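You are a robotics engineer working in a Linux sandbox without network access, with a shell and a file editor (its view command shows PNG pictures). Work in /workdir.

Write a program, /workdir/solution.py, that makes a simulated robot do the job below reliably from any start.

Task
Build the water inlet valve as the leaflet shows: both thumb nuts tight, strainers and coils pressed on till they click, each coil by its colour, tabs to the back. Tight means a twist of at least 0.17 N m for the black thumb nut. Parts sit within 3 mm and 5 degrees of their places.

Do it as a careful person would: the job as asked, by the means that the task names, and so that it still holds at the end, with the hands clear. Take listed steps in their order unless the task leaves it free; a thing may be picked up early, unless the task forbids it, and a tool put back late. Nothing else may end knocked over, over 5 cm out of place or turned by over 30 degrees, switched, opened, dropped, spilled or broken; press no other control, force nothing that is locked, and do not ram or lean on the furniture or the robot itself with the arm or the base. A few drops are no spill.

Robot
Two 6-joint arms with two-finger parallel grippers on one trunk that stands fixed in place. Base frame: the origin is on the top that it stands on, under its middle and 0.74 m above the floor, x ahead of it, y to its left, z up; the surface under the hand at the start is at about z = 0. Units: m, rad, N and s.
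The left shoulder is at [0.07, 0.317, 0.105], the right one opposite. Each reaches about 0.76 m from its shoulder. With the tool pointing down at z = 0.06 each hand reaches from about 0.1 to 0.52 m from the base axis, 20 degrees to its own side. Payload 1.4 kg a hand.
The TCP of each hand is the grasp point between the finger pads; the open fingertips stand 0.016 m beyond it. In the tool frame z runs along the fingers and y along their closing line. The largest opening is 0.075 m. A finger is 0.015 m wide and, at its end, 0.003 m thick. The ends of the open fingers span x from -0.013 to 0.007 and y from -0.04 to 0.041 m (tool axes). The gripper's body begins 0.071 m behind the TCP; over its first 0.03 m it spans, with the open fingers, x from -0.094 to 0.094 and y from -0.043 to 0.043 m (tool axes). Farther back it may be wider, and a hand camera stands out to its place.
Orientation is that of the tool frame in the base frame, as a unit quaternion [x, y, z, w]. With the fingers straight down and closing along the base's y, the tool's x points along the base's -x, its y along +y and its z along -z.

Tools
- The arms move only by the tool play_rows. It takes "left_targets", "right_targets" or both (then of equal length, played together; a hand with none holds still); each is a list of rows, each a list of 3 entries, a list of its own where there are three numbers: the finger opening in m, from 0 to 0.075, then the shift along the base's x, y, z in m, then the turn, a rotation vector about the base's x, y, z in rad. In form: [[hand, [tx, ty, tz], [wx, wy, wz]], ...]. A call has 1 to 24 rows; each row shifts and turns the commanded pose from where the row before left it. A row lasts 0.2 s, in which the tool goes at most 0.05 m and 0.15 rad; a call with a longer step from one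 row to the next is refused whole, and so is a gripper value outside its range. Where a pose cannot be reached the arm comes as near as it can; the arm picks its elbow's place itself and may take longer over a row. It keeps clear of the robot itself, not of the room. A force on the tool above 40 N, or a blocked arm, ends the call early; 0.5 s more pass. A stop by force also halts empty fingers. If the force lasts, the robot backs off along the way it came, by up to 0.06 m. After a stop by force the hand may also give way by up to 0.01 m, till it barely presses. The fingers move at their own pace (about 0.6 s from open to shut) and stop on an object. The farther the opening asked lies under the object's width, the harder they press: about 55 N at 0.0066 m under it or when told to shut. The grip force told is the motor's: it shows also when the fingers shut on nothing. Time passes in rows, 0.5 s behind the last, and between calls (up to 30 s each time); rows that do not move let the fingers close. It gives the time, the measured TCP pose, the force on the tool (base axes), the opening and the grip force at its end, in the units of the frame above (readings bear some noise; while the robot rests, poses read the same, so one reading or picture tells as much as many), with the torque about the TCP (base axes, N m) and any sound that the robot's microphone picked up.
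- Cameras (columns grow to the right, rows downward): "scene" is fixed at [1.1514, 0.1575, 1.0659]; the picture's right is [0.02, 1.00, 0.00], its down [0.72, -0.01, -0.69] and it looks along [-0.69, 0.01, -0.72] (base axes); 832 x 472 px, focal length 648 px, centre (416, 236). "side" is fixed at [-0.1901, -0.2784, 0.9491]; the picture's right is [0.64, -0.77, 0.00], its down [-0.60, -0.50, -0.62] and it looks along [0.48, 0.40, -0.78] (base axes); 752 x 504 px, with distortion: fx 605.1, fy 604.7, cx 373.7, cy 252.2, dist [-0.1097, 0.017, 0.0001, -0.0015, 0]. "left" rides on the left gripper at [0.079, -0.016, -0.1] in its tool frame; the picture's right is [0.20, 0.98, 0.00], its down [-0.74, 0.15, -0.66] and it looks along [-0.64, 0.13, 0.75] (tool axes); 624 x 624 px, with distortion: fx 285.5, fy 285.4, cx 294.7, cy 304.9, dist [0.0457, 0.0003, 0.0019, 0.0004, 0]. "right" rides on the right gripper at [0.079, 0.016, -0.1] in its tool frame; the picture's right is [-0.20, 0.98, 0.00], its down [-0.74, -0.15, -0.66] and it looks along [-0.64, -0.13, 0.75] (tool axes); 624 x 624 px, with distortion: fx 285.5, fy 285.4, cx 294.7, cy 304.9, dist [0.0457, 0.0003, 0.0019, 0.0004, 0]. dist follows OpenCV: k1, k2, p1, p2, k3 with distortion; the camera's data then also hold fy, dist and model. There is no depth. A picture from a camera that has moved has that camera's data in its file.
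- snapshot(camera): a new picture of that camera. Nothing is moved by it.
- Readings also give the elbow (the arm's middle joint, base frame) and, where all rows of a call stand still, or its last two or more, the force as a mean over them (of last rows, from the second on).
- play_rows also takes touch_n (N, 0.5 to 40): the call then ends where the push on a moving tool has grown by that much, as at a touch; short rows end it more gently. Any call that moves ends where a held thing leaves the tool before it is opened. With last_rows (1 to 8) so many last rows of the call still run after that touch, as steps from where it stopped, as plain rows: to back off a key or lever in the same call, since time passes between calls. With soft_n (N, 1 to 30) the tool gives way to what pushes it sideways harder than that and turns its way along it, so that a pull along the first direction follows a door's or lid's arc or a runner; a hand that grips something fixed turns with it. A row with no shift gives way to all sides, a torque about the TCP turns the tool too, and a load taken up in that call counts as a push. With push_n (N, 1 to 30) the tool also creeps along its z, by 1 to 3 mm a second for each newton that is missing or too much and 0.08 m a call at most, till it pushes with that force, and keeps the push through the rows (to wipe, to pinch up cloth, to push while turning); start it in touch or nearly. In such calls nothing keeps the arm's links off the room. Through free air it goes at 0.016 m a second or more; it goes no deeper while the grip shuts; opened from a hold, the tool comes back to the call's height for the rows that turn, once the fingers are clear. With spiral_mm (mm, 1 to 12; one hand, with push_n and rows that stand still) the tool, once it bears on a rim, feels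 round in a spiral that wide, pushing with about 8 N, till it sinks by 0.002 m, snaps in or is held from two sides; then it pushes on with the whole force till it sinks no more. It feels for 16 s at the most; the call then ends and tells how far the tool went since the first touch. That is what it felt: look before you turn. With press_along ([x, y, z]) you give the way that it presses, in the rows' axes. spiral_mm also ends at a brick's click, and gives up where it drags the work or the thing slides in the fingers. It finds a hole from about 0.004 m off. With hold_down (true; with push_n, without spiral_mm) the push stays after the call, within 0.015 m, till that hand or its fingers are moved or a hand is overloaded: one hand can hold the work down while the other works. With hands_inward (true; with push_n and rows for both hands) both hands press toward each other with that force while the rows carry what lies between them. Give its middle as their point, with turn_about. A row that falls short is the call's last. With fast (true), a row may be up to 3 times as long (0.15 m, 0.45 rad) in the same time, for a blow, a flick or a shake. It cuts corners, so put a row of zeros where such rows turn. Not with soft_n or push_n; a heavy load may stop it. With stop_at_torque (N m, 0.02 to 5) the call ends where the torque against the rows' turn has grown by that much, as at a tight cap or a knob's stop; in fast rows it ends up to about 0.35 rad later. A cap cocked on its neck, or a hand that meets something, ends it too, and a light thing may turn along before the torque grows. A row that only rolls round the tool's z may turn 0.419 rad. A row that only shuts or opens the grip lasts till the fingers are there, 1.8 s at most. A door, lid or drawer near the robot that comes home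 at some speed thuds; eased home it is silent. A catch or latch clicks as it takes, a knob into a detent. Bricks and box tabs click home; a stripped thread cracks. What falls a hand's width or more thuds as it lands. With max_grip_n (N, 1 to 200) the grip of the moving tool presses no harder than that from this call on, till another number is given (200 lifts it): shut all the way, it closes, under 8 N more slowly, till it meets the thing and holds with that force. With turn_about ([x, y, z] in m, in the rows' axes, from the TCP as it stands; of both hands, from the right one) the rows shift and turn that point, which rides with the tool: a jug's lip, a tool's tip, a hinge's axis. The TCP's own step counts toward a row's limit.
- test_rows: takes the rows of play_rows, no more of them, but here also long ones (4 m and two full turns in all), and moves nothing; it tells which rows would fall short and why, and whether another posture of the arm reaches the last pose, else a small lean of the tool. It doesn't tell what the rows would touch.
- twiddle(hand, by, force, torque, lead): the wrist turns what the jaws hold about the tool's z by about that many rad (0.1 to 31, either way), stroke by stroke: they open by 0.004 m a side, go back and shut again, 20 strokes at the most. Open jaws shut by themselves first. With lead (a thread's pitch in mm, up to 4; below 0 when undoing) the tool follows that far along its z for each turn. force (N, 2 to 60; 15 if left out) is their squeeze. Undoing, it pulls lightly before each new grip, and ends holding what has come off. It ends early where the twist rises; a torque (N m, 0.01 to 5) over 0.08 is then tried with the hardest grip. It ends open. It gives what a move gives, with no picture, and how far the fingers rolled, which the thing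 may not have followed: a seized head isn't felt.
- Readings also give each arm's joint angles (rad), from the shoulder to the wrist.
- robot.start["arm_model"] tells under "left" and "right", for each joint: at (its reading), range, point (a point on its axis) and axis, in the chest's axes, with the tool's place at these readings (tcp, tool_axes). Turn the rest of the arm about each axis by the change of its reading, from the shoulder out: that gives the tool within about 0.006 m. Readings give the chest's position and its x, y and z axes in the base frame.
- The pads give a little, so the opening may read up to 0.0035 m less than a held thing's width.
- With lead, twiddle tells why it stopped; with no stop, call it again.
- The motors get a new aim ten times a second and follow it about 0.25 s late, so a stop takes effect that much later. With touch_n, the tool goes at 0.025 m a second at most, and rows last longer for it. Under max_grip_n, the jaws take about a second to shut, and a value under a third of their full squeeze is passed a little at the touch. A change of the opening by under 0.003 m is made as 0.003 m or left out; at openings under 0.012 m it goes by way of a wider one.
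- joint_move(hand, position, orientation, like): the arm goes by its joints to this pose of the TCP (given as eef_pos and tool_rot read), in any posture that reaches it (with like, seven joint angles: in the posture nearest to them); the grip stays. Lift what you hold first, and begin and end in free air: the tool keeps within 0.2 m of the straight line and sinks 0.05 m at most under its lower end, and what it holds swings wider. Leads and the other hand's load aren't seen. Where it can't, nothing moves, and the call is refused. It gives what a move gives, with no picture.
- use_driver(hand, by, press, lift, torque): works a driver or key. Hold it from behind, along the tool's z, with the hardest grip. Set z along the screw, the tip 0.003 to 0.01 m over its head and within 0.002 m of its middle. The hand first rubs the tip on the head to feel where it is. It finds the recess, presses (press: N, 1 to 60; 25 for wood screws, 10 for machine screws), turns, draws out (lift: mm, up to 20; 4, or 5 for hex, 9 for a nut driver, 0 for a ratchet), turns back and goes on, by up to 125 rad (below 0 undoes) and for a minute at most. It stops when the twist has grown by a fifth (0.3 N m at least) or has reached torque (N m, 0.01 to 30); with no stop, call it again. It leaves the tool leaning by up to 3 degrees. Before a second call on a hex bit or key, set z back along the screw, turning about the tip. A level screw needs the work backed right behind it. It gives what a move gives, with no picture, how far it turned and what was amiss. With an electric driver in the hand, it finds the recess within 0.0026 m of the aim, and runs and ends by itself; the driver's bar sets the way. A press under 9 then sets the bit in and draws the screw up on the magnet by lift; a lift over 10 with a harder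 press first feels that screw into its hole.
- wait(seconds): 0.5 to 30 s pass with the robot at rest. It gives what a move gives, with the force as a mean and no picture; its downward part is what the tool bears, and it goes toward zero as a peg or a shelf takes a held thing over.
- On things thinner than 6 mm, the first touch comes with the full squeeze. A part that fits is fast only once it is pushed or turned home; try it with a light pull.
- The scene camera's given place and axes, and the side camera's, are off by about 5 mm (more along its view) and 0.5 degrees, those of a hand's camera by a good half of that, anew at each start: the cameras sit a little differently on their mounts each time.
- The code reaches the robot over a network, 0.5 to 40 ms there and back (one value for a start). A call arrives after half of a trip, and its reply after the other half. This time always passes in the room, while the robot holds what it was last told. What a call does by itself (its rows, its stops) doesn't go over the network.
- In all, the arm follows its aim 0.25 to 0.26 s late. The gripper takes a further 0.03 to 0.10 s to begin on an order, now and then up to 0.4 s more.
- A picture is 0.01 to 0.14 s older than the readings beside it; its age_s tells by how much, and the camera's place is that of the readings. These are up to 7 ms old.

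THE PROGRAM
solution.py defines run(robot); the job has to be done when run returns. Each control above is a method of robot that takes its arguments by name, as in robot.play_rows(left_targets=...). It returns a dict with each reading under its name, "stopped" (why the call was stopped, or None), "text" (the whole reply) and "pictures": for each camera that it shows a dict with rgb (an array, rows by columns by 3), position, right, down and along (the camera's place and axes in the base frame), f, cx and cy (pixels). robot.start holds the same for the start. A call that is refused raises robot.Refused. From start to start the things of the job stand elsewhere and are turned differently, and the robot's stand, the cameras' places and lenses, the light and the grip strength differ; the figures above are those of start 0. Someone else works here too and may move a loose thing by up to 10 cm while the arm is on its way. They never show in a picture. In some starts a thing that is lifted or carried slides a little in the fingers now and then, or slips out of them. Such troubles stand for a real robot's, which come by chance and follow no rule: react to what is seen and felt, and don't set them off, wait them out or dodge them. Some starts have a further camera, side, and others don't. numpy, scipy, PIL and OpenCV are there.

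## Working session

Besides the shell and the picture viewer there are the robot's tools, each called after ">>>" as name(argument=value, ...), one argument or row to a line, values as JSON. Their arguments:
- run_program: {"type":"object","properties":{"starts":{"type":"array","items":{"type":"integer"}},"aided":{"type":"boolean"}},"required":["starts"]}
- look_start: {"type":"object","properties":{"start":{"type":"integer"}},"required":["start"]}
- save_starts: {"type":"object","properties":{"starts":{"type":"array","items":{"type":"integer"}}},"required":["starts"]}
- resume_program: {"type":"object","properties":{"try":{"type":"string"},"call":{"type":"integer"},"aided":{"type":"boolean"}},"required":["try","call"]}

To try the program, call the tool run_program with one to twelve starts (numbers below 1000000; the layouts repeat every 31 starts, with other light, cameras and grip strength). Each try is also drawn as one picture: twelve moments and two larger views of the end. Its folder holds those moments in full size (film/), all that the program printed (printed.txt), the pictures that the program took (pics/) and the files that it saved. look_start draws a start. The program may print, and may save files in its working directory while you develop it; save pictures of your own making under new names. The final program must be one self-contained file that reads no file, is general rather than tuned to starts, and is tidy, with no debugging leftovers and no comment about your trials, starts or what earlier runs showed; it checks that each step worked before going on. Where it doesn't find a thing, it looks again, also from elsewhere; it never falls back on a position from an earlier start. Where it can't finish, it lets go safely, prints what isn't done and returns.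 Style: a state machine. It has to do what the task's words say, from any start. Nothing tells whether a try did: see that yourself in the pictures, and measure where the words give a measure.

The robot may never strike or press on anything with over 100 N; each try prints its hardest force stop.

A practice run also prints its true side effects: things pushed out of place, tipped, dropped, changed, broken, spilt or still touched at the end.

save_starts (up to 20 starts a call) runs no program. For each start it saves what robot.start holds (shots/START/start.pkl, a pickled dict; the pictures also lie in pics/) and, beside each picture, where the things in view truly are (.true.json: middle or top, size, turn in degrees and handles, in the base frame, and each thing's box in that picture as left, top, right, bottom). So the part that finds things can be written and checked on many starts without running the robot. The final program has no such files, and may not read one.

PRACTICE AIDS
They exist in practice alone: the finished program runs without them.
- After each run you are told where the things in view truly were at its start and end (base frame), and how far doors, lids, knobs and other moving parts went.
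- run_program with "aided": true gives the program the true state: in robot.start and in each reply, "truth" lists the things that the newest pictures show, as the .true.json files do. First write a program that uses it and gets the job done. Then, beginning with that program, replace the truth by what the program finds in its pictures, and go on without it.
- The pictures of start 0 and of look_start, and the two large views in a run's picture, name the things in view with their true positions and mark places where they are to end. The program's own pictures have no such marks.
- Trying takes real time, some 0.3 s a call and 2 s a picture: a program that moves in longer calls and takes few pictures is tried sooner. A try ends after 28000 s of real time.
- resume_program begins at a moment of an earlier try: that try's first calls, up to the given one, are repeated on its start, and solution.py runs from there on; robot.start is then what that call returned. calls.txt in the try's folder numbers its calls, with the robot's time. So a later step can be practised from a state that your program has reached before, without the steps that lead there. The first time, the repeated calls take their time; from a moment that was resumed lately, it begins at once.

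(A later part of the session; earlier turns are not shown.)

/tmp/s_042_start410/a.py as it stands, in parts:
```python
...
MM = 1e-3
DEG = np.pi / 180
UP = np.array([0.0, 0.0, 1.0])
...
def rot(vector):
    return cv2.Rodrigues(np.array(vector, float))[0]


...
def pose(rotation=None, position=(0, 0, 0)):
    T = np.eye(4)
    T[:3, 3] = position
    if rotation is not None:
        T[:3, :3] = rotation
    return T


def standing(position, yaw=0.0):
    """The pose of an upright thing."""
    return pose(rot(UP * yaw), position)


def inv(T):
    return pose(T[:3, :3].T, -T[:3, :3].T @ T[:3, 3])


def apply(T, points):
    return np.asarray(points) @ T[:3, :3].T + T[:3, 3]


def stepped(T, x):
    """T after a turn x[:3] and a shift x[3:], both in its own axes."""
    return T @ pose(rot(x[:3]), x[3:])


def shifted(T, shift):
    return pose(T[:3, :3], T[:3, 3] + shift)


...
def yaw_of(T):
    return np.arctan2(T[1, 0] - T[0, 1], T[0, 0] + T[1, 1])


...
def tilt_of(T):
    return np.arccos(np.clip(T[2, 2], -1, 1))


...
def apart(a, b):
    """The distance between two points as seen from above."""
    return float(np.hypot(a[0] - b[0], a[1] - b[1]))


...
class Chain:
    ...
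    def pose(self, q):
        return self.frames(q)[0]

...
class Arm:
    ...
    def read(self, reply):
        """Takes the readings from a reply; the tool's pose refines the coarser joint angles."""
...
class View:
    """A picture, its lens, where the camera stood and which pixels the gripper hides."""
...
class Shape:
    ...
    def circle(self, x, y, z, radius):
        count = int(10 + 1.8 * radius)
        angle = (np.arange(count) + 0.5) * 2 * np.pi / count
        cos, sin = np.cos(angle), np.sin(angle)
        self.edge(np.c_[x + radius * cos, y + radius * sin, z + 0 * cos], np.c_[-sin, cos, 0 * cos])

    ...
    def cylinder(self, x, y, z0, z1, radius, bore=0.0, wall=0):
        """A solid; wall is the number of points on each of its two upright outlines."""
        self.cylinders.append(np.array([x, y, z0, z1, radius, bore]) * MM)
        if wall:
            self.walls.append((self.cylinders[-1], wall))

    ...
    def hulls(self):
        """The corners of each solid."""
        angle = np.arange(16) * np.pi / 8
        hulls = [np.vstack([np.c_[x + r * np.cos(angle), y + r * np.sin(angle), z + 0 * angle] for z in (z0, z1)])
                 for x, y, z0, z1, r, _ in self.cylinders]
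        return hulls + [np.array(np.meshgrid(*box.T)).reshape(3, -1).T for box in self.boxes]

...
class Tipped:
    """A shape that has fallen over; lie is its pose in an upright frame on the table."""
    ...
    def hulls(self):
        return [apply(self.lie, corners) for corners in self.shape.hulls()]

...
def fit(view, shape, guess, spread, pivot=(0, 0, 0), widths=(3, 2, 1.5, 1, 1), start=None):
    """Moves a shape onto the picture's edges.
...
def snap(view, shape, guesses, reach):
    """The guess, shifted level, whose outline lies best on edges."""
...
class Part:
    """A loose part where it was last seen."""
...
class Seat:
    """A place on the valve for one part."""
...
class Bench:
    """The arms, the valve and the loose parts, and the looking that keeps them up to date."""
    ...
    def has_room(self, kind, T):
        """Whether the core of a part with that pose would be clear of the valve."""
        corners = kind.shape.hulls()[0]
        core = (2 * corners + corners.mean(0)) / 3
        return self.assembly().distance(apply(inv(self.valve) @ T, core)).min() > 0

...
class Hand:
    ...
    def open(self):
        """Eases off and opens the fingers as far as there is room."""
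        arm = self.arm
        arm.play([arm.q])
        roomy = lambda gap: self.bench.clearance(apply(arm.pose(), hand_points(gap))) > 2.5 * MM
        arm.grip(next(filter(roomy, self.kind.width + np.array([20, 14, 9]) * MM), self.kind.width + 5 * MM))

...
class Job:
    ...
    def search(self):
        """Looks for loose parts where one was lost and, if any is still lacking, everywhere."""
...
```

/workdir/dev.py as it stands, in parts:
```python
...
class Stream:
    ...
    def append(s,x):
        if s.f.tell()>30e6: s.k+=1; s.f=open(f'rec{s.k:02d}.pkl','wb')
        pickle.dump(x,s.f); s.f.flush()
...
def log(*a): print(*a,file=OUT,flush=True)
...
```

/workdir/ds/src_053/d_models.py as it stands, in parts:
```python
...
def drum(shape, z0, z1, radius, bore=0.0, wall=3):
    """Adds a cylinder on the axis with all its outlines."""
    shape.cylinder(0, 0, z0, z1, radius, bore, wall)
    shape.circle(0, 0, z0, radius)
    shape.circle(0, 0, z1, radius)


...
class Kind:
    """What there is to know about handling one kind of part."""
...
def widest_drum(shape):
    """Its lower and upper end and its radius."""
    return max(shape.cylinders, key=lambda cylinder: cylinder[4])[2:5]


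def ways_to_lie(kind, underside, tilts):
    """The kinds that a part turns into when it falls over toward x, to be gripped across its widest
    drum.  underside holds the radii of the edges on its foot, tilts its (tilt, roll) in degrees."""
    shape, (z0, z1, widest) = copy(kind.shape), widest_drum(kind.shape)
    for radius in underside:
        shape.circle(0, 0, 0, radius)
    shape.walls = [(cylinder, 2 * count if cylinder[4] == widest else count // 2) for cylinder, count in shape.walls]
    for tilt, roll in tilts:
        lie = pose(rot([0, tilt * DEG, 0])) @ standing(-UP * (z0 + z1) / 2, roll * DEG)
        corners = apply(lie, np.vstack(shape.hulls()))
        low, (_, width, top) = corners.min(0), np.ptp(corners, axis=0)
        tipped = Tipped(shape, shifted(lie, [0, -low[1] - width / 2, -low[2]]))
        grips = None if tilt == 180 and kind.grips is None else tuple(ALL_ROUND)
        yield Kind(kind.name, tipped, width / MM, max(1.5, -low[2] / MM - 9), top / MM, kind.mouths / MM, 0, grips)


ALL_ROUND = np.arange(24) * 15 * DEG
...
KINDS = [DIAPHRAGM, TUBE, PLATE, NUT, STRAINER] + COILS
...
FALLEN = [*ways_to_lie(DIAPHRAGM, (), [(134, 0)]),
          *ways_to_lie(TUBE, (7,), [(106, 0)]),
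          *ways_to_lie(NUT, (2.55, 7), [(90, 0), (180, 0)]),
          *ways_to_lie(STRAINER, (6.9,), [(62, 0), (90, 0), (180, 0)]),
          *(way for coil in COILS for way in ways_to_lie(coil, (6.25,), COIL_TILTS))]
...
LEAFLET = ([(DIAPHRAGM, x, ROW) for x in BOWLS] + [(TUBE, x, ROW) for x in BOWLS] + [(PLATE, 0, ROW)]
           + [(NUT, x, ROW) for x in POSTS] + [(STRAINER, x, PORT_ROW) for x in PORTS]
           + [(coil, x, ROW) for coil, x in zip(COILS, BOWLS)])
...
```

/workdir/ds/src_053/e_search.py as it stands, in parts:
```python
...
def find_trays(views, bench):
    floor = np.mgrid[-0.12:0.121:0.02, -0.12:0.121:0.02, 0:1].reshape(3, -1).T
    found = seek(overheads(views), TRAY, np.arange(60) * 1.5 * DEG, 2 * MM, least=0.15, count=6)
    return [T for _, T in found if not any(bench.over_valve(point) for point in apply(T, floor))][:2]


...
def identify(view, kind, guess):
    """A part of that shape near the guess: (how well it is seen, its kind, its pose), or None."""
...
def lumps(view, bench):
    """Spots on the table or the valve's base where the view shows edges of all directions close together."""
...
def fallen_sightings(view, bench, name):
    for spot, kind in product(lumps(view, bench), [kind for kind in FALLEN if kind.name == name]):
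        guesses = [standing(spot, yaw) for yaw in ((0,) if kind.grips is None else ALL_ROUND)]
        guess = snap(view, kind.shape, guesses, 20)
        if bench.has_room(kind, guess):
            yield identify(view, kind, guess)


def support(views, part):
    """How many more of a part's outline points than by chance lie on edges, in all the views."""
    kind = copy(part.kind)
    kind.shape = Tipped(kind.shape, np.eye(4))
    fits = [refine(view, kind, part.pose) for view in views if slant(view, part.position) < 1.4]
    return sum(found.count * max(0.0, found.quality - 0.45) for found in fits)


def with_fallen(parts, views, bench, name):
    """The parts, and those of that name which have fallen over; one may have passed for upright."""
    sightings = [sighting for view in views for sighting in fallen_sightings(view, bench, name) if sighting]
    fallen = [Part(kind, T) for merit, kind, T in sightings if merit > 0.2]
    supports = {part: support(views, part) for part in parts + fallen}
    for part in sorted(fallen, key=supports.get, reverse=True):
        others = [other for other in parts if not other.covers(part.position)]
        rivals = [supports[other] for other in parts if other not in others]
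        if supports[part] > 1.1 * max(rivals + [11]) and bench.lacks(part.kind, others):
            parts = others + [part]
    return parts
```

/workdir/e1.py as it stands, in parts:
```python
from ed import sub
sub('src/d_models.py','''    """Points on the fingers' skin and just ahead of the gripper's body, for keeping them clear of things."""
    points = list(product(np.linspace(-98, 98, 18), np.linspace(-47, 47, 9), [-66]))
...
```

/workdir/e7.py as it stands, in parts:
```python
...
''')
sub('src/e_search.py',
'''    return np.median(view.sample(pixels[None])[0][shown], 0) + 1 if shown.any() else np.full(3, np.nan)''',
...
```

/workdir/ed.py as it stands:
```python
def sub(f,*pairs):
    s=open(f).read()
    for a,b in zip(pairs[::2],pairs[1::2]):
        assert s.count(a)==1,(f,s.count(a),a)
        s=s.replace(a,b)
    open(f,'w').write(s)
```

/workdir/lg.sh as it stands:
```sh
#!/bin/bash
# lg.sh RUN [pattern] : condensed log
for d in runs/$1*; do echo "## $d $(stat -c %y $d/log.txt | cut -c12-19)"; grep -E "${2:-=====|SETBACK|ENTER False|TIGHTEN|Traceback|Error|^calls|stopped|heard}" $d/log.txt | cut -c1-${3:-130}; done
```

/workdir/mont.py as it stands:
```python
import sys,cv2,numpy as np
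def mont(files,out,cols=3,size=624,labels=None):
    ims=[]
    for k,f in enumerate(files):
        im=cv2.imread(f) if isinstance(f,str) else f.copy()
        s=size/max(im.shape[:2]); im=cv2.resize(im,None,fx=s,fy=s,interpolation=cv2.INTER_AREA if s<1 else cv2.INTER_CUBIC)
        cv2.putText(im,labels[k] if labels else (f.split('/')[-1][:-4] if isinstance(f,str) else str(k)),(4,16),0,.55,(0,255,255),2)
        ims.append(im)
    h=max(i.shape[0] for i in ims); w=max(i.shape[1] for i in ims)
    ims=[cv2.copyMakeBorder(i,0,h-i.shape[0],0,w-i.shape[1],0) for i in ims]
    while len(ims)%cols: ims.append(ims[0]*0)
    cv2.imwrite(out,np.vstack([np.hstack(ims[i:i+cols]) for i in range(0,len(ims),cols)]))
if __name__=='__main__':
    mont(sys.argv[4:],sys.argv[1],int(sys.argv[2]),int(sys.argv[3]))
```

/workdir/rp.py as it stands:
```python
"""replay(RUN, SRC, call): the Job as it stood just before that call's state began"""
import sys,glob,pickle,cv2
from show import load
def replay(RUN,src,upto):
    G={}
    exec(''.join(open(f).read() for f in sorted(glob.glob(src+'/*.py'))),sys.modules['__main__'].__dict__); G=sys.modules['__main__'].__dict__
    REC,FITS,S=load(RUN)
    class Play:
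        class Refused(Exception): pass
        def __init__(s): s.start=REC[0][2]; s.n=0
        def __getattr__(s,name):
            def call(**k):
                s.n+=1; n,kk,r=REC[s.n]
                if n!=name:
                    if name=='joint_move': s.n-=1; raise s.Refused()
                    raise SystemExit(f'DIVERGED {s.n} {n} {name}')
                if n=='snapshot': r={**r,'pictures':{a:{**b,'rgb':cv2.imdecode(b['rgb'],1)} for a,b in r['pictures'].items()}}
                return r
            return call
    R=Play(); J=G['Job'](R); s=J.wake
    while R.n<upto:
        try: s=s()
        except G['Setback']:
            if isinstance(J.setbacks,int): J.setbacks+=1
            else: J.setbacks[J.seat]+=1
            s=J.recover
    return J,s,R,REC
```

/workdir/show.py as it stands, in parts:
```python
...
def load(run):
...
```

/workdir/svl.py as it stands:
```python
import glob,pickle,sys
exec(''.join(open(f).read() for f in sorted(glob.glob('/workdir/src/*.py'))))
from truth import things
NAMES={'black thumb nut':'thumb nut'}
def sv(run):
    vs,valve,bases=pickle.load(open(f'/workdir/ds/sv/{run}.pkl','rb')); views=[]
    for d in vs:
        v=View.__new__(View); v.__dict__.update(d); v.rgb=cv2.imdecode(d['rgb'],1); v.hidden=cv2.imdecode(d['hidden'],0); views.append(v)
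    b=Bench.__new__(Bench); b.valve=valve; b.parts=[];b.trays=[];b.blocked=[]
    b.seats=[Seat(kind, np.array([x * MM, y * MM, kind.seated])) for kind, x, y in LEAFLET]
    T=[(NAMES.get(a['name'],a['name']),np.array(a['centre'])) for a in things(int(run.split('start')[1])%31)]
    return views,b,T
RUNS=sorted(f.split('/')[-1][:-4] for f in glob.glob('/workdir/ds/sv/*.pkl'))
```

```bash
cd /workdir && python - <<'E'
from ed import sub
sub('src/d_models.py','''def ways_to_lie(kind, underside, tilts):
    """The kinds that a part turns into when it falls over toward x, to be gripped across its widest
    drum.  underside holds the radii of the edges on its foot, tilts its (tilt, roll) in degrees."""
    shape, (z0, z1, widest) = copy(kind.shape), widest_drum(kind.shape)
    for radius in underside:
        shape.circle(0, 0, 0, radius)
    shape.walls = [(cylinder, 2 * count if cylinder[4] == widest else count // 2) for cylinder, count in shape.walls]
    for tilt, roll in tilts:
        lie = pose(rot([0, tilt * DEG, 0])) @ standing(-UP * (z0 + z1) / 2, roll * DEG)
        corners = apply(lie, np.vstack(shape.hulls()))
        low, (_, width, top) = corners.min(0), np.ptp(corners, axis=0)
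        tipped = Tipped(shape, shifted(lie, [0, -low[1] - width / 2, -low[2]]))
        grips = None if tilt == 180 and kind.grips is None else tuple(ALL_ROUND)
        yield Kind(kind.name, tipped, width / MM, max(1.5, -low[2] / MM - 9), top / MM, kind.mouths / MM, 0, grips)
''','''def lying(kind, shape, tilt, roll):
    """The kind that a part turns into when it falls over toward x, to be gripped across its widest drum."""
    z0, z1, _ = widest_drum(shape)
    lie = pose(rot([0, tilt * DEG, 0])) @ standing(-UP * (z0 + z1) / 2, roll * DEG)
    corners = apply(lie, np.vstack(shape.hulls()))
    low, (_, width, top) = corners.min(0), np.ptp(corners, axis=0)
    tipped = Tipped(shape, shifted(lie, [0, -low[1] - width / 2, -low[2]]))
    grips = None if tilt == 180 and kind.grips is None else tuple(ALL_ROUND)
    return Kind(kind.name, tipped, width / MM, max(1.5, -low[2] / MM - 9), top / MM, kind.mouths / MM, 0, grips)


def ways_to_lie(kind, underside, tilts):
    """underside holds the radii of the edges on the part's foot, tilts its (tilt, roll) in degrees."""
    shape, widest = copy(kind.shape), widest_drum(kind.shape)[2]
    for radius in underside:
        shape.circle(0, 0, 0, radius)
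    shape.walls = [(cylinder, 2 * count if cylinder[4] == widest else count // 2) for cylinder, count in shape.walls]
    return [lying(kind, shape, tilt, roll) for tilt, roll in tilts]
''')
sub('src/e_search.py','''def support(views, part):''','''def propped_sightings(view, bench, name):
    """Sightings of a part that leans on something: its axis is found first, then its roll about that."""
    for kind, spot in product([kind for kind in FALLEN if kind.name == name][:1], lumps(view, bench)):
        shape, middle = Tipped(kind.shape.shape, np.eye(4)), UP * widest_drum(kind.shape.shape)[:2].mean()
        free_fit = lambda guesses, reach: fit(view, shape, snap(view, shape, guesses, reach),
                                              [12 * DEG] * 3 + [3 * MM] * 3, middle)
        lies = [lying(kind, shape.shape, tilt, 90).shape.lie for tilt in range(15, 180, 25)]
        for half in lies[:4], lies[3:]:
            found = free_fit([standing(spot, yaw) @ lie for yaw, lie in product(ALL_ROUND[::2], half)], 20)
            if shape.shape.boxes:
                found = free_fit([stepped(found.pose, [0, 0, roll, 0, 0, 0]) for roll in ALL_ROUND], 3)
            T = found.pose
            way = lying(kind, shape.shape, tilt_of(T) / DEG, np.arctan2(T[2, 1], -T[2, 0]) / DEG)
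            if found.quality > 0.5 and bench.has_room(way, T @ inv(way.shape.lie)):
                yield identify(view, way, T @ inv(way.shape.lie))


def support(views, part):''')
E
cat >> svl.py <<'E'
class A_: pass
def lost(n):
    vs,valve,bases,trays,done,name,parts=pickle.load(open(f'/workdir/ds/lost/{n}.pkl','rb')); views=[]
    for d in vs:
        v=View.__new__(View); v.__dict__.update(d); v.rgb=cv2.imdecode(d['rgb'],1); v.hidden=cv2.imdecode(d['hidden'],0); views.append(v)
    b=Bench.__new__(Bench); b.valve=valve; b.parts=[];b.trays=trays;b.blocked=[]; b.arms=[A_(),A_()]
    for a,x in zip(b.arms,bases): a.base=x
    b.seats=[Seat(kind, np.array([x * MM, y * MM, kind.seated]),d) for (kind, x, y),d in zip(LEAFLET,done)]
    return [Part(KINDS[k],T) for k,T in parts],views,b,name
def desc(p):
    L=p.kind.shape.lie if p.kind.fallen else np.eye(4)
    return '%s tilt %.0f roll %.0f at %s yaw %.0f'%(p.kind.name,tilt_of(L)/DEG,np.arctan2(L[2,1],-L[2,0])/DEG,(p.position*1e3).round(),yaw_of(p.pose)/DEG)
E
cat > t130.py <<'E'
from svl import *
import time
for n in sys.argv[1:]:
    parts,views,b,name=lost(n); print('##',n,len(views),[(desc(p),round(support(views,p))) for p in parts if p.kind.name==name])
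    for f in (fallen_sightings,propped_sightings):
        t=time.time(); S=[(m,Part(k,T)) for v in views for m,k,T in filter(None,f(v,b,name))]; t=time.time()-t
        S=sorted([(support(views,p),m,desc(p)) for m,p in S],reverse=True)
        print(' ',f.__name__,'%.0fs'%t,len(S)); [print('    %.0f %.2f %s'%s) for s in S[:4]]
E
OMP_NUM_THREADS=1 python t130.py 053_start443_1 053_start443_3 042_start410_1 042_start410_2 053_start450_3
```

```text
## 053_start443_1 3 [('diaphragm tilt 0 roll 180 at [ 93. 366.   3.] yaw -0', 78)]
  fallen_sightings 2s 5
    13 0.66 diaphragm tilt 134 roll 0 at [ 92. 369.   1.] yaw -84
    11 0.66 diaphragm tilt 134 roll 0 at [ 92. 369.   1.] yaw -84
    9 0.57 diaphragm tilt 134 roll 0 at [ 92. 369.   0.] yaw -74
    7 0.45 diaphragm tilt 134 roll 0 at [246. 155.   4.] yaw -58
  propped_sightings 6s 19
    80 0.75 diaphragm tilt 3 roll 128 at [ 93. 365.  -1.] yaw -68
    79 0.75 diaphragm tilt 3 roll 128 at [ 93. 365.  -1.] yaw -68
    79 0.84 diaphragm tilt 2 roll 104 at [ 93. 365.   2.] yaw 10
    76 0.70 diaphragm tilt 3 roll 83 at [ 93. 365.  -1.] yaw -25
## 053_start443_3 2 []
  fallen_sightings 10s 2
    3 -0.03 white coil tilt 90 roll -90 at [ 146. -688.    3.] yaw 160
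    2 0.09 white coil tilt 90 roll -160 at [ 145. -690.    3.] yaw -19
  propped_sightings 6s 3
    86 0.84 white coil tilt 145 roll -35 at [ 259. -403.    5.] yaw -73
    85 0.83 white coil tilt 145 roll -35 at [ 258. -402.    4.] yaw -73
    35 0.54 white coil tilt 35 roll -150 at [ 258. -402.    4.] yaw 107
## 042_start410_1 2 [('thumb nut tilt 0 roll 180 at [ 443. -122.    3.] yaw 0', 22), ('thumb nut tilt 0 roll 180 at [ 378. -102.    3.] yaw -0', 37)]
  fallen_sightings 2s 5
    21 0.56 thumb nut tilt 180 roll 0 at [ 379. -101.    5.] yaw 0
    15 0.65 thumb nut tilt 180 roll 0 at [ 445. -122.    4.] yaw -0
    15 0.65 thumb nut tilt 180 roll 0 at [ 445. -122.    4.] yaw 0
    10 0.59 thumb nut tilt 180 roll 0 at [ 381. -112.    4.] yaw -0
  propped_sightings 4s 12
    36 0.74 thumb nut tilt 2 roll 72 at [ 378. -104.    5.] yaw -11
    35 0.91 thumb nut tilt 1 roll 119 at [ 378. -102.    3.] yaw -119
    23 0.89 thumb nut tilt 1 roll -35 at [ 443. -122.    3.] yaw 170
    14 0.73 thumb nut tilt 28 roll 78 at [ 441. -123.    4.] yaw -158
## 042_start410_2 2 []
  fallen_sightings 8s 26
    34 0.70 blue coil tilt 90 roll -160 at [243.   3.   5.] yaw -175
    32 0.68 blue coil tilt 90 roll -160 at [243.   4.   4.] yaw -175
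    32 0.68 blue coil tilt 90 roll -160 at [243.   4.   4.] yaw -175
    32 0.64 blue coil tilt 90 roll -160 at [241.  -2.   4.] yaw -176
  propped_sightings 6s 9
    16 0.65 blue coil tilt 143 roll -103 at [240.  -2.  -1.] yaw 97
    14 0.62 blue coil tilt 143 roll -103 at [240.  -2.  -1.] yaw 97
    12 0.70 blue coil tilt 126 roll -71 at [243.  -4.   1.] yaw -86
    12 0.56 blue coil tilt 39 roll -93 at [239.   6.   1.] yaw -83
## 053_start450_3 3 [('clamp plate tilt 0 roll 180 at [131.  83.   5.] yaw -0', 193)]
  fallen_sightings 0s 0
  propped_sightings 0s 0
```

```bash
cd /workdir && python - <<'E'
from ed import sub
sub('src/e_search.py','''            if found.quality > 0.5 and bench.has_room(way, T @ inv(way.shape.lie)):''','''            if found.quality > 0.5 and tilt_of(T) > 10 * DEG and bench.has_room(way, T @ inv(way.shape.lie)):''',
'''    sightings = [sighting for view in views for sighting in fallen_sightings(view, bench, name) if sighting]
    fallen = [Part(kind, T) for merit, kind, T in sightings if merit > 0.2]
    supports = {part: support(views, part) for part in parts + fallen}
''','''    fallen, supports = [], {part: support(views, part) for part in parts}
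    for view, (sightings, trust) in product(views, ((fallen_sightings, 1.0), (propped_sightings, 0.6))):
        seen = [Part(kind, T) for merit, kind, T in filter(None, sightings(view, bench, name)) if merit > 0.2]
        supports.update({part: trust * support(views, part) for part in seen})
        fallen += seen
''')
E
cat > t131.py <<'E'
from svl import *
import time
from multiprocessing import Pool
cv2.setNumThreads(1)
def one(a):
    run,name=a; views,b,T=sv(run); b.arms=[A_(),A_()]
    for x,y in zip(b.arms,pickle.load(open(f'ds/sv/{run}.pkl','rb'))[2]): x.base=y
    b.trays=find_trays(views,b); out=f'## {run} {name}'
    for f in (fallen_sightings,propped_sightings):
        t=time.time(); S=[Part(k,P) for v in views for m,k,P in filter(None,f(v,b,name)) if m>.2]; t=time.time()-t
        near=lambda p:min((apart(p.position,c),n) for n,c in T)
        S=sorted([(support(views,p),desc(p),near(p)[1] if near(p)[0]<.03 else '') for p in S if near(p)[0]>.03 or near(p)[1]=='valve body'],reverse=True)
        out+='\n  %s %.0fs %d '%(f.__name__[:7],t,len(S))+' | '.join('%.0f %s %s'%s for s in S[:2])
    return out
with Pool(2) as p: print('\n'.join(p.map(one,[('051_start429','white coil'),('051_start433','white coil'),('051_start430','guide tube'),('051_start434','thumb nut'),('051_start435','diaphragm'),('051_start437','blue coil')],1)))
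E
time OMP_NUM_THREADS=1 timeout 570 python t131.py
```

```text
## 051_start429 white coil
  fallen_ 81s 10 16 white coil tilt 49 roll -90 at [ 312. -436.    1.] yaw 0  | 15 white coil tilt 49 roll -90 at [285. -84.   3.] yaw 111 
  propped 53s 34 18 white coil tilt 55 roll -63 at [ 312. -435.   -2.] yaw -0  | 15 white coil tilt 122 roll 119 at [ 425. -227.    4.] yaw 180 
## 051_start433 white coil
  fallen_ 76s 22 25 white coil tilt 90 roll -20 at [ 364. -187.    1.] yaw -88  | 17 white coil tilt 90 roll -160 at [ 366. -187.    3.] yaw 92 
  propped 49s 18 42 white coil tilt 119 roll -96 at [ 354. -184.    3.] yaw -179  | 36 white coil tilt 61 roll -86 at [ 353. -184.    7.] yaw 1 
## 051_start430 guide tube
  fallen_ 15s 2 10 guide tube tilt 106 roll 0 at [ 342. -501.    3.] yaw 90  | 9 guide tube tilt 106 roll 0 at [ 340. -501.    3.] yaw 90 
  propped 32s 18 21 guide tube tilt 44 roll 88 at [452.  46.   4.] yaw 2  | 19 guide tube tilt 90 roll 90 at [ 318. -175.   13.] yaw 118 
## 051_start434 thumb nut
  fallen_ 12s 1 3 thumb nut tilt 90 roll 0 at [ 435. -445.    3.] yaw -86 
  propped 24s 21 27 thumb nut tilt 132 roll 89 at [458. 355.   2.] yaw 180  | 20 thumb nut tilt 138 roll 88 at [461. 350.   4.] yaw 178 
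## 051_start435 diaphragm
  fallen_ 11s 9 12 diaphragm tilt 134 roll 0 at [ 240. -234.    3.] yaw -88  | 8 diaphragm tilt 134 roll 0 at [ 261. -244.    3.] yaw -91 
  propped 26s 12 19 diaphragm tilt 139 roll 90 at [464.  -2.   3.] yaw 179  | 14 diaphragm tilt 98 roll 90 at [ 131. -438.    0.] yaw -90 
## 051_start437 blue coil
  fallen_ 69s 1 7 blue coil tilt 90 roll -20 at [247.  -0.   4.] yaw -86 
  propped 45s 0 
real	4m58.725s
user	8m28.657s
sys	0m1.073s
```

```bash
cd /workdir && python - <<'E'
from ed import sub
sub('src/e_search.py','''def support(views, part):''','''def support(views, part, chance=0.45):''','''max(0.0, found.quality - 0.45) for found in fits)''','''max(0.0, found.quality - chance) for found in fits)''',
'''    for view, (sightings, trust) in product(views, ((fallen_sightings, 1.0), (propped_sightings, 0.6))):''','''    for view, (sightings, chance) in product(views, ((fallen_sightings, 0.45), (propped_sightings, 0.6))):''',
'''trust * support(views, part)''','''support(views, part, chance)''')
sub('t131.py','for f in (fallen_sightings,propped_sightings):','for f in (propped_sightings,):','support(views,p)','support(views,p,.6)')
sub('t130.py','S=sorted([(support(views,p),','S=sorted([(support(views,p,.6 if f is propped_sightings else .45),')
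E
time OMP_NUM_THREADS=1 timeout 570 python t131.py; OMP_NUM_THREADS=1 python t130.py 053_start443_3 | tail -3; (STEPS=1 timeout 400 python mkres.py 053_start443 2207 > /tmp/mkres.out 2>&1 &)
```

```text
## 051_start429 white coil
  propped 51s 34 9 white coil tilt 55 roll -63 at [ 312. -435.   -2.] yaw -0  | 9 white coil tilt 122 roll 119 at [ 425. -227.    4.] yaw 180 
## 051_start433 white coil
  propped 48s 18 15 white coil tilt 61 roll -86 at [ 353. -184.    7.] yaw 1  | 15 white coil tilt 119 roll -96 at [ 354. -184.    3.] yaw -179 
## 051_start430 guide tube
  propped 32s 18 6 guide tube tilt 44 roll 88 at [452.  46.   4.] yaw 2  | 6 guide tube tilt 92 roll 90 at [ 197. -470.    3.] yaw 0 
## 051_start434 thumb nut
  propped 24s 21 15 thumb nut tilt 132 roll 89 at [458. 355.   2.] yaw 180  | 9 thumb nut tilt 138 roll 88 at [461. 350.   4.] yaw 178 
## 051_start435 diaphragm
  propped 26s 12 9 diaphragm tilt 98 roll 90 at [ 131. -438.    0.] yaw -90  | 9 diaphragm tilt 98 roll 90 at [ 131. -438.    0.] yaw -90 
## 051_start437 blue coil
  propped 44s 0 
    54 0.84 white coil tilt 145 roll -35 at [ 259. -403.    5.] yaw -73
    53 0.83 white coil tilt 145 roll -35 at [ 258. -402.    4.] yaw -73
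    1 0.54 white coil tilt 35 roll -150 at [ 258. -402.    4.] yaw 107
real	2m15.804s
user	4m5.274s
sys	0m0.888s
```

```bash
cd /workdir && ./lg.sh 053_start445 '===== clamp|SETBACK|FALLEN|truth clamp|fit#.*clamp plate' 150 | sed 's/ moved.*//' | uniq | cut -c1-125
```

```text
## runs/053_start445 07:52:49
===== clamp plate at +0 mm call 354 t 483.3 wall 512 right part [366.35 -98.37  11.9 ] heading 0 lean 0 cost 0.13 place (arra
   fit#73 clamp plate q=0.89 n=183 at [364.35 -98.23  10.87] tilt 0.9
   fit#73 clamp plate q=0.71 n=95 at [ 365.85 -190.17    9.84] tilt 0.9
   fit#74 clamp plate q=0.88 n=182 at [364.28 -98.31  10.96] tilt 1.0
===== clamp plate at +0 mm call 385 t 526.7 wall 559 left part [129.5    4.27   4.81] heading 180 lean 0 cost 0.01 place None
   fit#77 clamp plate q=0.95 n=190 at [125.3    6.4    3.45] tilt 0.9
   fit#77 clamp plate q=0.95 n=190 at [125.29   6.39   3.43] tilt 1.2
   fit#78 clamp plate q=0.92 n=190 at [125.2    6.     3.44] tilt 1.3
SETBACK in insert: the clamp plate slipped out of the fingers [call 407 pic 79] 
FALLEN [] TRUE [('clamp plate', 8, [0.163, 0.031, 0.011])]
===== clamp plate at +0 mm call 444 t 611.5 wall 640 left part [168.13  30.09   8.22] heading 180 lean 0 cost 1.83 place None
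   fit#86 clamp plate q=0.89 n=161 at [168.39  31.11  11.58] tilt 4.2
   fit#86 clamp plate q=0.89 n=161 at [168.41  31.12  11.59] tilt 4.5
   fit#87 clamp plate q=0.85 n=161 at [168.15  30.77  11.7 ] tilt 4.7
SETBACK in insert: the clamp plate slipped out of the fingers [call 459 pic 88] 
FALLEN [] TRUE [('clamp plate', 8, [0.165, 0.021, 0.011])]
===== clamp plate at +0 mm call 500 t 694.7 wall 717 right part [173.98  19.18   8.58] heading 0 lean 0 cost 3.20 place (arra
   fit#95 clamp plate q=0.81 n=163 at [172.92  17.95   8.47] tilt 3.1
   fit#95 clamp plate q=0.69 n=77 at [213.97 -64.29  12.53] tilt 2.9
   fit#96 clamp plate q=0.81 n=163 at [172.6   18.25   8.79] tilt 3.3
===== clamp plate at +0 mm call 527 t 734.0 wall 761 left part [130.11 -16.68   2.76] heading 180 lean 0 cost 0.01 place None
   fit#99 clamp plate q=0.92 n=190 at [128.45 -13.65   3.74] tilt 0.9
   fit#99 clamp plate q=0.92 n=190 at [128.44 -13.65   3.73] tilt 1.1
   fit#100 clamp plate q=0.87 n=190 at [127.28 -14.5    3.97] tilt 1.4
SETBACK in insert: the clamp plate slipped out of the fingers [call 540 pic 101] 
FALLEN [] TRUE [('clamp plate', 172, [0.218, 0.106, 0.01])]
===== clamp plate at +0 mm call 668 t 953.3 wall 963 left part [221.52 105.93   5.72] heading 0 lean 0 cost 4.83 place (array
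   fit#129 clamp plate q=0.90 n=134 at [221.84 105.83   9.25] tilt 3.6
   fit#129 clamp plate q=0.97 n=134 at [221.79 105.78   9.57] tilt 4.2
   fit#130 clamp plate q=0.92 n=134 at [222.02 105.51   9.64] tilt 4.3
SETBACK in take: the fingers did not close on the clamp plate [call 685 pic 130] 
FALLEN [] TRUE [('clamp plate', 180, [0.215, 0.08, 0.002])]
===== clamp plate at +0 mm call 718 t 1026.6 wall 1017 left part [218.61  80.44   1.24] heading 0 lean 0 cost 0.24 place None
   fit#137 clamp plate q=0.99 n=193 at [219.29  79.21   1.45] tilt 0.7
   fit#137 clamp plate q=0.98 n=193 at [219.29  79.2    1.46] tilt 1.0
   fit#138 clamp plate q=0.95 n=190 at [218.79  78.54   1.43] tilt 1.1
SETBACK in pick: the clamp plate slipped out of the fingers [call 736 pic 138] 
FALLEN [] TRUE []
===== clamp plate at +0 mm call 773 t 1114.3 wall 1082 left part [221.33  80.53   2.61] heading 0 lean 0 cost 0.13 place None
   fit#145 clamp plate q=0.98 n=190 at [220.72  78.03   1.4 ] tilt 0.6
   fit#145 clamp plate q=0.98 n=190 at [220.72  78.03   1.4 ] tilt 0.9
   fit#146 clamp plate q=0.95 n=190 at [221.14  77.87   1.5 ] tilt 1.1
   truth clamp plate [-1.51 13.81 53.  ] yaw 0 tilt 180
```

```bash
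cd /workdir && python show.py 053_start445 99,137 1.0 100,0,500,400 x; cat /tmp/mkres.out
```

```text
(no output)
```

View /workdir/v/s.png

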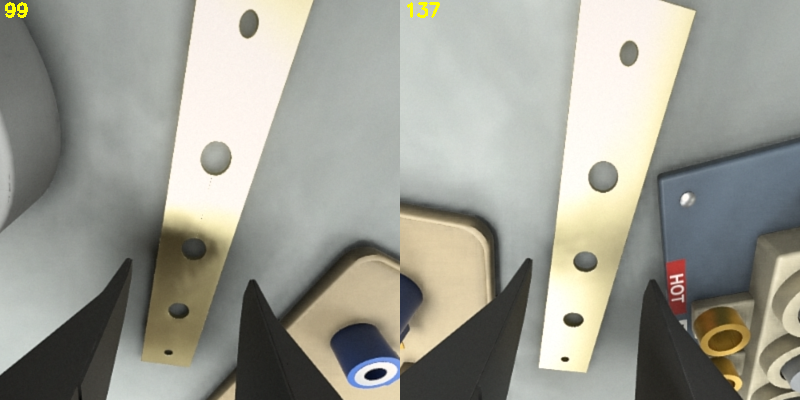

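```bash
cd /workdir && cat > t132.py <<'E'
import glob,re,numpy as np,collections
rows=[]; per={}
for d in sorted(glob.glob('runs/0*')):
    if d[5:8] not in('034','035','036','038','041','042','046','051','053'): continue
    L=open(d+'/log.txt').read().split('=====')[1:]
    for s in L:
        kind=s.split(' at ')[0].strip().split()[-1]; m=re.search(r'SETBACK.*(slipped|swung|not close).*call (\d+)',s); sl=len(re.findall(' SLID',s))
        if m or sl: per.setdefault(d[5:8]+'_'+d[14:],[]).append(kind[:4]+':'+(m.group(1)[:5] if m else 'slid'))
        t=re.search(r'TAKEN gap ([\d.]+) held \[(.*?)\]',s); h=re.search(r'HELD \d+ \[(.*?)\]',s); z=float(re.search(r'part \[(.*?)\]',s).group(1).split()[2])
        if kind=='plate' and t: rows.append((d[5:],z,float(t.group(1))*1e3,float(t.group(2).split()[2]),float(h.group(1).split()[2]) if h else np.nan,m and m.group(1)))
print({k:' '.join(v) for k,v in per.items()})
ok=np.array([r[1:5] for r in rows if not r[5] and r[1]<10]); print(len(ok),'table ok: z gap taken held\n',np.nanpercentile(ok,[0,10,50,90,100],axis=0).round(1))
print(sum(r[1]>=10 for r in rows),'raised')
for r in rows:
    if r[5]: print(r[0],np.round(r[1:5],1),r[5])
E
python t132.py; cat /tmp/mkres.out
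```

```text
{'034_1': 'diap:slid plat:slipp plat:slipp plat:slipp plat:slipp plat:slipp plat:slipp plat:slipp plat:slipp plat:slipp', '034_15': 'plat:slipp plat:slipp', '034_2': 'plat:slipp plat:slipp plat:slipp plat:slipp plat:slipp plat:slipp plat:slipp plat:slipp plat:slid plat:slipp', '034_25': 'plat:slipp plat:slipp plat:slipp plat:slipp', '034_6': 'plat:slipp plat:slipp plat:slipp plat:slipp plat:slipp plat:slipp plat:slipp', '035_102': 'plat:slipp coil:slipp', '035_133': 'plat:slid', '035_40': 'tube:slid', '036_311': 'plat:slipp plat:slipp plat:slid', '036_312': 'coil:slipp coil:slipp coil:slipp coil:slipp coil:slipp coil:slipp', '036_314': 'plat:slid coil:slipp', '038_348': 'coil:slid coil:slid', '038_353': 'coil:slipp', '041_389': 'diap:not c', '041_396': 'plat:slid plat:slid', '041_399': 'nut:swung', '042_403': 'plat:slipp plat:slid', '042_404': 'plat:slid', '042_406': 'plat:slipp', '042_408': 'nut:slid coil:slipp', '042_410': 'coil:slipp', '042_411': 'coil:slid', '042_414': 'coil:slid', '042_415': 'plat:slipp', '046_418': 'plat:slid', '046_419': 'diap:slid', '046_424': 'plat:swung plat:slid plat:swung', '046_425': 'coil:slipp', '046_426': 'plat:slipp', '051_431': 'diap:swung', '053_442': 'coil:slid', '053_443': 'coil:slipp', '053_445': 'plat:slipp plat:slipp plat:slipp plat:not c plat:slipp', '053_446': 'plat:slid coil:slipp coil:slid', '053_450': 'plat:not c plat:slipp stra:slipp stra:slipp', '053_452': 'coil:slid'}
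67 table ok: z gap taken held
 [[-1.8 37.2 12.4 11.8]
 [ 2.  37.4 16.4 16.2]
 [ 4.4 37.5 16.9 17. ]
 [ 6.7 37.6 17.3 17.3]
 [10.  37.9 18.  17.7]]
94 raised
034_start1 [ 4.8 37.2 16.8 16.9] slipped
034_start1 [14.6 37.7 13.7 13.5] slipped
034_start1 [13.8 37.7 13.2 12.9] slipped
034_start1 [ 0.4 37.5 16.4 16.6] slipped
034_start1 [-0.2 37.2 16.6 16.8] slipped
034_start1 [ 0.1 37.2 16.6 16.8] slipped
034_start1 [ 0.2 37.2 16.7 16.9] slipped
034_start1 [ 0.4 37.5 17.1 17.3] slipped
034_start1 [ 0.6 37.5 16.7 16.9] slipped
034_start15 [12.6 37.6 12.9 12.8] slipped
034_start15 [15.1 37.6 16.4 16.7] slipped
034_start2 [14.7 37.6 13.2 13.7] slipped
034_start2 [ 3.4 37.6 15.7 16.2] slipped
034_start2 [ 4.4 37.6 16.6 16.7] slipped
034_start2 [ 3.3 37.6 15.6 15. ] slipped
034_start2 [ 2.  37.2 16.6 16.3] slipped
034_start2 [-2.1 37.6 17.5 17. ] slipped
034_start2 [-2.7 37.6 17.3 17.2] slipped
034_start2 [-0.8 37.6 17.3 17.1] slipped
034_start2 [-0.2 37.6 17.2 17.1] slipped
034_start25 [ 5.7 37.5 17.1 17.1] slipped
034_start25 [13.1 37.8 12.5 12.5] slipped
034_start25 [ 8.2 37.5 16.1 16.3] slipped
034_start25 [ 7.1 37.5 16.1 15.9] slipped
034_start6 [ 5.2 37.6 16.8 16.9] slipped
034_start6 [13.6 37.8 13.5 13.5] slipped
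034_start6 [ 7.2 37.2 16.6 16.5] slipped
034_start6 [ 7.  37.4 15.8 15.5] slipped
034_start6 [ 6.8 37.6 16.7 16.6] slipped
034_start6 [ 6.9 37.4 15.8 15.6] slipped
034_start6 [ 4.4 37.4 16.1 16.1] slipped
035_start102 [ 6.3 37.9 13.1  nan] slipped
036_start311 [15.  37.5 12.9  nan] slipped
036_start311 [ 4.3 37.5 16.7 16.7] slipped
042_start403 [13.  37.7 12.8  nan] slipped
042_start406 [16.  37.8 12.6  nan] slipped
042_start415 [ 4.6 37.6 16.7 16.9] slipped
046_start424 [ 5.7 37.8 17.1 17.3] swung
046_start424 [ 1.1 37.8 17.2 17. ] swung
046_start426 [15.5 37.6 13.3 13.4] slipped
053_start445 [ 4.8 37.6 17.3 17.2] slipped
053_start445 [ 8.2 37.8 13.  12.7] slipped
053_start445 [ 2.8 37.6 16.8 17. ] slipped
053_start445 [ 1.2 37.6 17.2  nan] slipped
053_start450 [-0.6 37.5 15.7  nan] slipped
```

```bash
cd /workdir && grep -n "max_grip\|squeeze" ds/src_034/*.py | cut -c1-170; grep -n "max_grip\|squeeze" src/*.py; sleep 100; cat /tmp/mkres.out
```

```text
(no output)
```

```bash
cd /workdir && diff ds/src_034/g_hands.py ds/src_035/g_hands.py | grep -E '^[<>]' | cut -c1-140 | head -40; diff ds/src_034/b_arm.py ds/src_035/b_arm.py | head; cat > t133.py <<'E'
import glob,re
for r in ['034_start1','034_start2','034_start6','034_start25','053_start445','053_start450','046_start426','042_start415','053_start441','053_start444','051_start433']:
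    L=open(f'runs/{r}/log.txt').read()
    print(r,[m[:34] for m in re.findall(r'\{\} stopped in (row \d+ \(\w+ hand\): the held)',L)][:5], re.findall(r'TIGHTEN ([\d.]+)',L)[:4])
E
python t133.py
```

```text
<             goal, outward = arm.reaching(tool), arm.outward(tool[:3, 3])
<             asides = [np.cross(UP, outward), -UP, -np.cross(UP, outward)] + [UP * k - outward for k in (0, 4, 8, 12)]
<             room = [arm.reaching(shifted(tool, 7 * MM * aside), goal) for aside in asides]
<             way = arm.route(arm.q, arm.reaching(shifted(tool, UP * rise), goal), Bench.TRAVEL)
>             goal, inward = arm.reaching(tool), -7 * MM * arm.outward(tool[:3, 3])
>             over = arm.reaching(shifted(tool, UP * rise), goal)
>             climb = (arm.pose(arm.above(over, Bench.TRAVEL)) - arm.pose(over))[:3, 3]
>             asides = [np.cross(UP, inward), -7 * MM * UP, -np.cross(UP, inward), inward]
>             asides += [inward + UP * rise + climb * share for share in (0, 0.3, 0.6)]
>             room = [arm.reaching(shifted(tool, aside), goal) for aside in asides]
>             way = arm.route(arm.q, over, Bench.TRAVEL)
<             grasp.cost = self.cost(arm, part.upright @ grasp.tool(6 * MM), [0.0], part)
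>             grasp.cost = self.cost(arm, part.upright @ grasp.tool(), [0.0], part)
164c164
<         """The posture over q at that height, or a little farther out if q is close to the base."""
---
>         """The posture over q at that height, or farther out if q is close to the base."""
166c166
<         outward = self.outward(T[:3, 3]) * max(0.0, 0.15 - apart(T[:3, 3], self.base))
---
>         outward = self.outward(T[:3, 3]) * 2 * max(0.0, 0.15 - apart(T[:3, 3], self.base))
034_start1 [] ['0.46', '0.48']
034_start2 [] ['0.54', '0.47']
034_start6 [] []
034_start25 [] []
053_start445 ['row 10 (left hand): the held', 'row 5 (left hand): the held', 'row 18 (left hand): the held', 'row 8 (left hand): the held'] ['0.48', '0.48']
053_start450 ['row 4 (left hand): the held', 'row 4 (left hand): the held'] ['0.48', '0.46']
046_start426 ['row 7 (right hand): the held'] ['0.49', '0.47']
042_start415 ['row 13 (left hand): the held'] []
053_start441 [] ['0.47', '0.5']
053_start444 [] ['0.51', '0.47']
051_start433 [] ['0.46', '0.46']
```

```bash
cd /workdir && sleep 45; cat /tmp/mkres.out; pgrep -af mkres; ls runs/053_start443/*.pkl | grep job
```

```text
11971 timeout 400 python mkres.py 053_start443 2207
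```

```bash
cd /workdir && while pgrep -f mkres.py >/dev/null; do sleep 3; done; cat /tmp/mkres.out; STEPS=1 timeout 500 python mkres.py 053_start443 2207; cp -r src ds/src_054
```

```text
resume at call 2207 state recover
resume at call 2207 state recover
```

```bash
cd /workdir && ls && awk 'length>120' src/*.py | wc -l && wc -l src/*.py
```

```text
a.txt
b.txt
body.pkl
cal.pkl
cal6.pkl
calls.py
cheat.py
crop.py
det.pkl
dev.py
ds
dsl.py
dump.py
e1.py
e2.py
e3.py
e4.py
e5.py
e6.py
e7.py
ed.py
exp
hy.pkl
lg.sh
lib.py
lifts.pkl
mk.sh
mkres.py
mkresume.py
mont.py
o0.txt
o1.txt
pics
plot.py
poses.pkl
rp.py
runs
shots
show.py
smoke.py
solution.py
src
start0
sv.py
svl.py
t1.py
t10.py
t100.py
t101.py
t102.py
t103.py
t104.py
t105.py
t106.py
t107.log
t107.py
t108.py
t109.py
t11.py
t110.py
t111.py
t112.py
t113.py
t114.py
t115.py
t116.py
t117.py
t118.py
t119.py
t12.py
t120.py
t121.py
t122.py
t123.py
t124.py
t125.py
t126.py
t127.py
t128.py
t129.py
t13.py
t130.py
t131.py
t132.py
t133.py
t14.py
t15.py
t16.py
t17.py
t18.py
t19.py
t2.py
t20.py
t21.py
t22.py
t23.py
t24.py
t25.py
t26.py
t27.py
t28.py
t29.py
t3.py
t30.py
t31.py
t32.py
t33.py
t34.py
t35.py
t36.py
t37.py
t38.py
t39.py
t4.py
t40.py
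t41.py
t42.py
t43.py
t44.py
t45.py
t46.py
t47.py
t48.py
t49.py
t5.py
t50.py
t51.py
t52.py
t53.py
t54.py
t55.py
t56.py
t57.py
t58.py
t59.py
t6.py
t60.py
t61.py
t62.py
t63.py
t64.py
t65.py
t66.py
t67.py
t68.py
t69.py
t7.py
t70.py
t71.py
t72.py
t73.py
t74.py
t75.py
t76.py
t77.py
t78.py
t79.py
t8.py
t80.py
t81.py
t82.py
t83.out
t83.py
t9.py
t90.py
t91.py
t92.py
t93.out
t93.py
t94.py
t95.py
t96.py
t97.py
t98.py
t99.py
truth.py
v
x1.py
x10.py
x11.py
x12.py
x2.py
x3.py
x4.py
x5.py
x6.py
x7.py
x8.py
x9.py
0
    97 src/a_geometry.py
   276 src/b_arm.py
   318 src/c_vision.py
   249 src/d_models.py
   241 src/e_search.py
   365 src/f_bench.py
   622 src/g_hands.py
   283 src/h_job.py
  2451 total
```

>>> resume_program(
  try="053_start443",
  call=2207,
  aided=true,
)

```text
start 443: the program ran to its end; ended at 2275 s after 134 calls; force stops 0; side effects: none; picture: runs/054_start443/film.png
truly, at the start (base frame, m): valve body middle [0.232, -0.053, 0.033], turned 178.0 degrees; diaphragm middle [0.121, 0.362, 0.007], turned 71.0 degrees; guide tube middle [0.276, 0.28, 0.027], turned -90.0 degrees; diaphragm middle [0.109, 0.186, 0.007], turned -159.0 degrees; guide tube middle [0.276, 0.21, 0.027], turned -90.0 degrees; diaphragm middle [0.206, 0.14, 0.011], turned -90.0 degrees; guide tube middle [0.276, 0.14, 0.027], turned -90.0 degrees; clamp plate middle [0.304, -0.35, 0.018], turned -90.0 degrees; black thumb nut middle [0.371, -0.29, 0.011], turned -90.0 degrees; strainer middle [0.346, 0.225, 0.013], turned -90.0 degrees; black thumb nut middle [0.371, -0.37, 0.011], turned -90.0 degrees; strainer middle [0.346, 0.155, 0.013], turned -90.0 degrees; red coil middle [0.208, -0.378, 0.019], turned -126.0 degrees; white coil middle [0.226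, -0.453, 0.019], turned 125.0 degrees; blue coil middle [0.21, -0.278, 0.019], turned -90.0 degrees; coil tray middle [0.284, -0.35, 0.008], turned -90.0 degrees
truly, at the end (base frame, m): valve body middle [0.231, -0.054, 0.033], turned 178.0 degrees; diaphragm middle [0.185, -0.066, 0.04], turned -68.0 degrees; guide tube middle [0.185, -0.066, 0.06], turned 133.0 degrees; diaphragm middle [0.231, -0.068, 0.04], turned -145.0 degrees; guide tube middle [0.23, -0.067, 0.06], turned -63.0 degrees; clamp plate middle [0.23, -0.068, 0.053], turned -2.0 degrees; black thumb nut middle [0.319, -0.071, 0.061], turned -114.0 degrees; strainer middle [0.21, -0.024, 0.034], turned -121.0 degrees; black thumb nut middle [0.143, -0.064, 0.061], turned 64.0 degrees; strainer middle [0.256, -0.026, 0.034], turned -122.0 degrees; red coil middle [0.277, -0.073, 0.07], turned 178.0 degrees; white coil middle [0.231, -0.071, 0.07], turned 177.0 degrees; blue coil middle [0.21, -0.278, 0.019], turned -90.0 degrees; coil tray middle [0.284, -0.35, 0.008], turned -90.0 degrees; seal tray middle [0.284, 0.21, 0.007], turned -90.0 degrees; valve leaflet middle [0.539, -0.131, 0.133], turned -89.0 degrees
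Setback: the white coil slipped out of the fingers.
Not done: blue coil at +46 mm.
```

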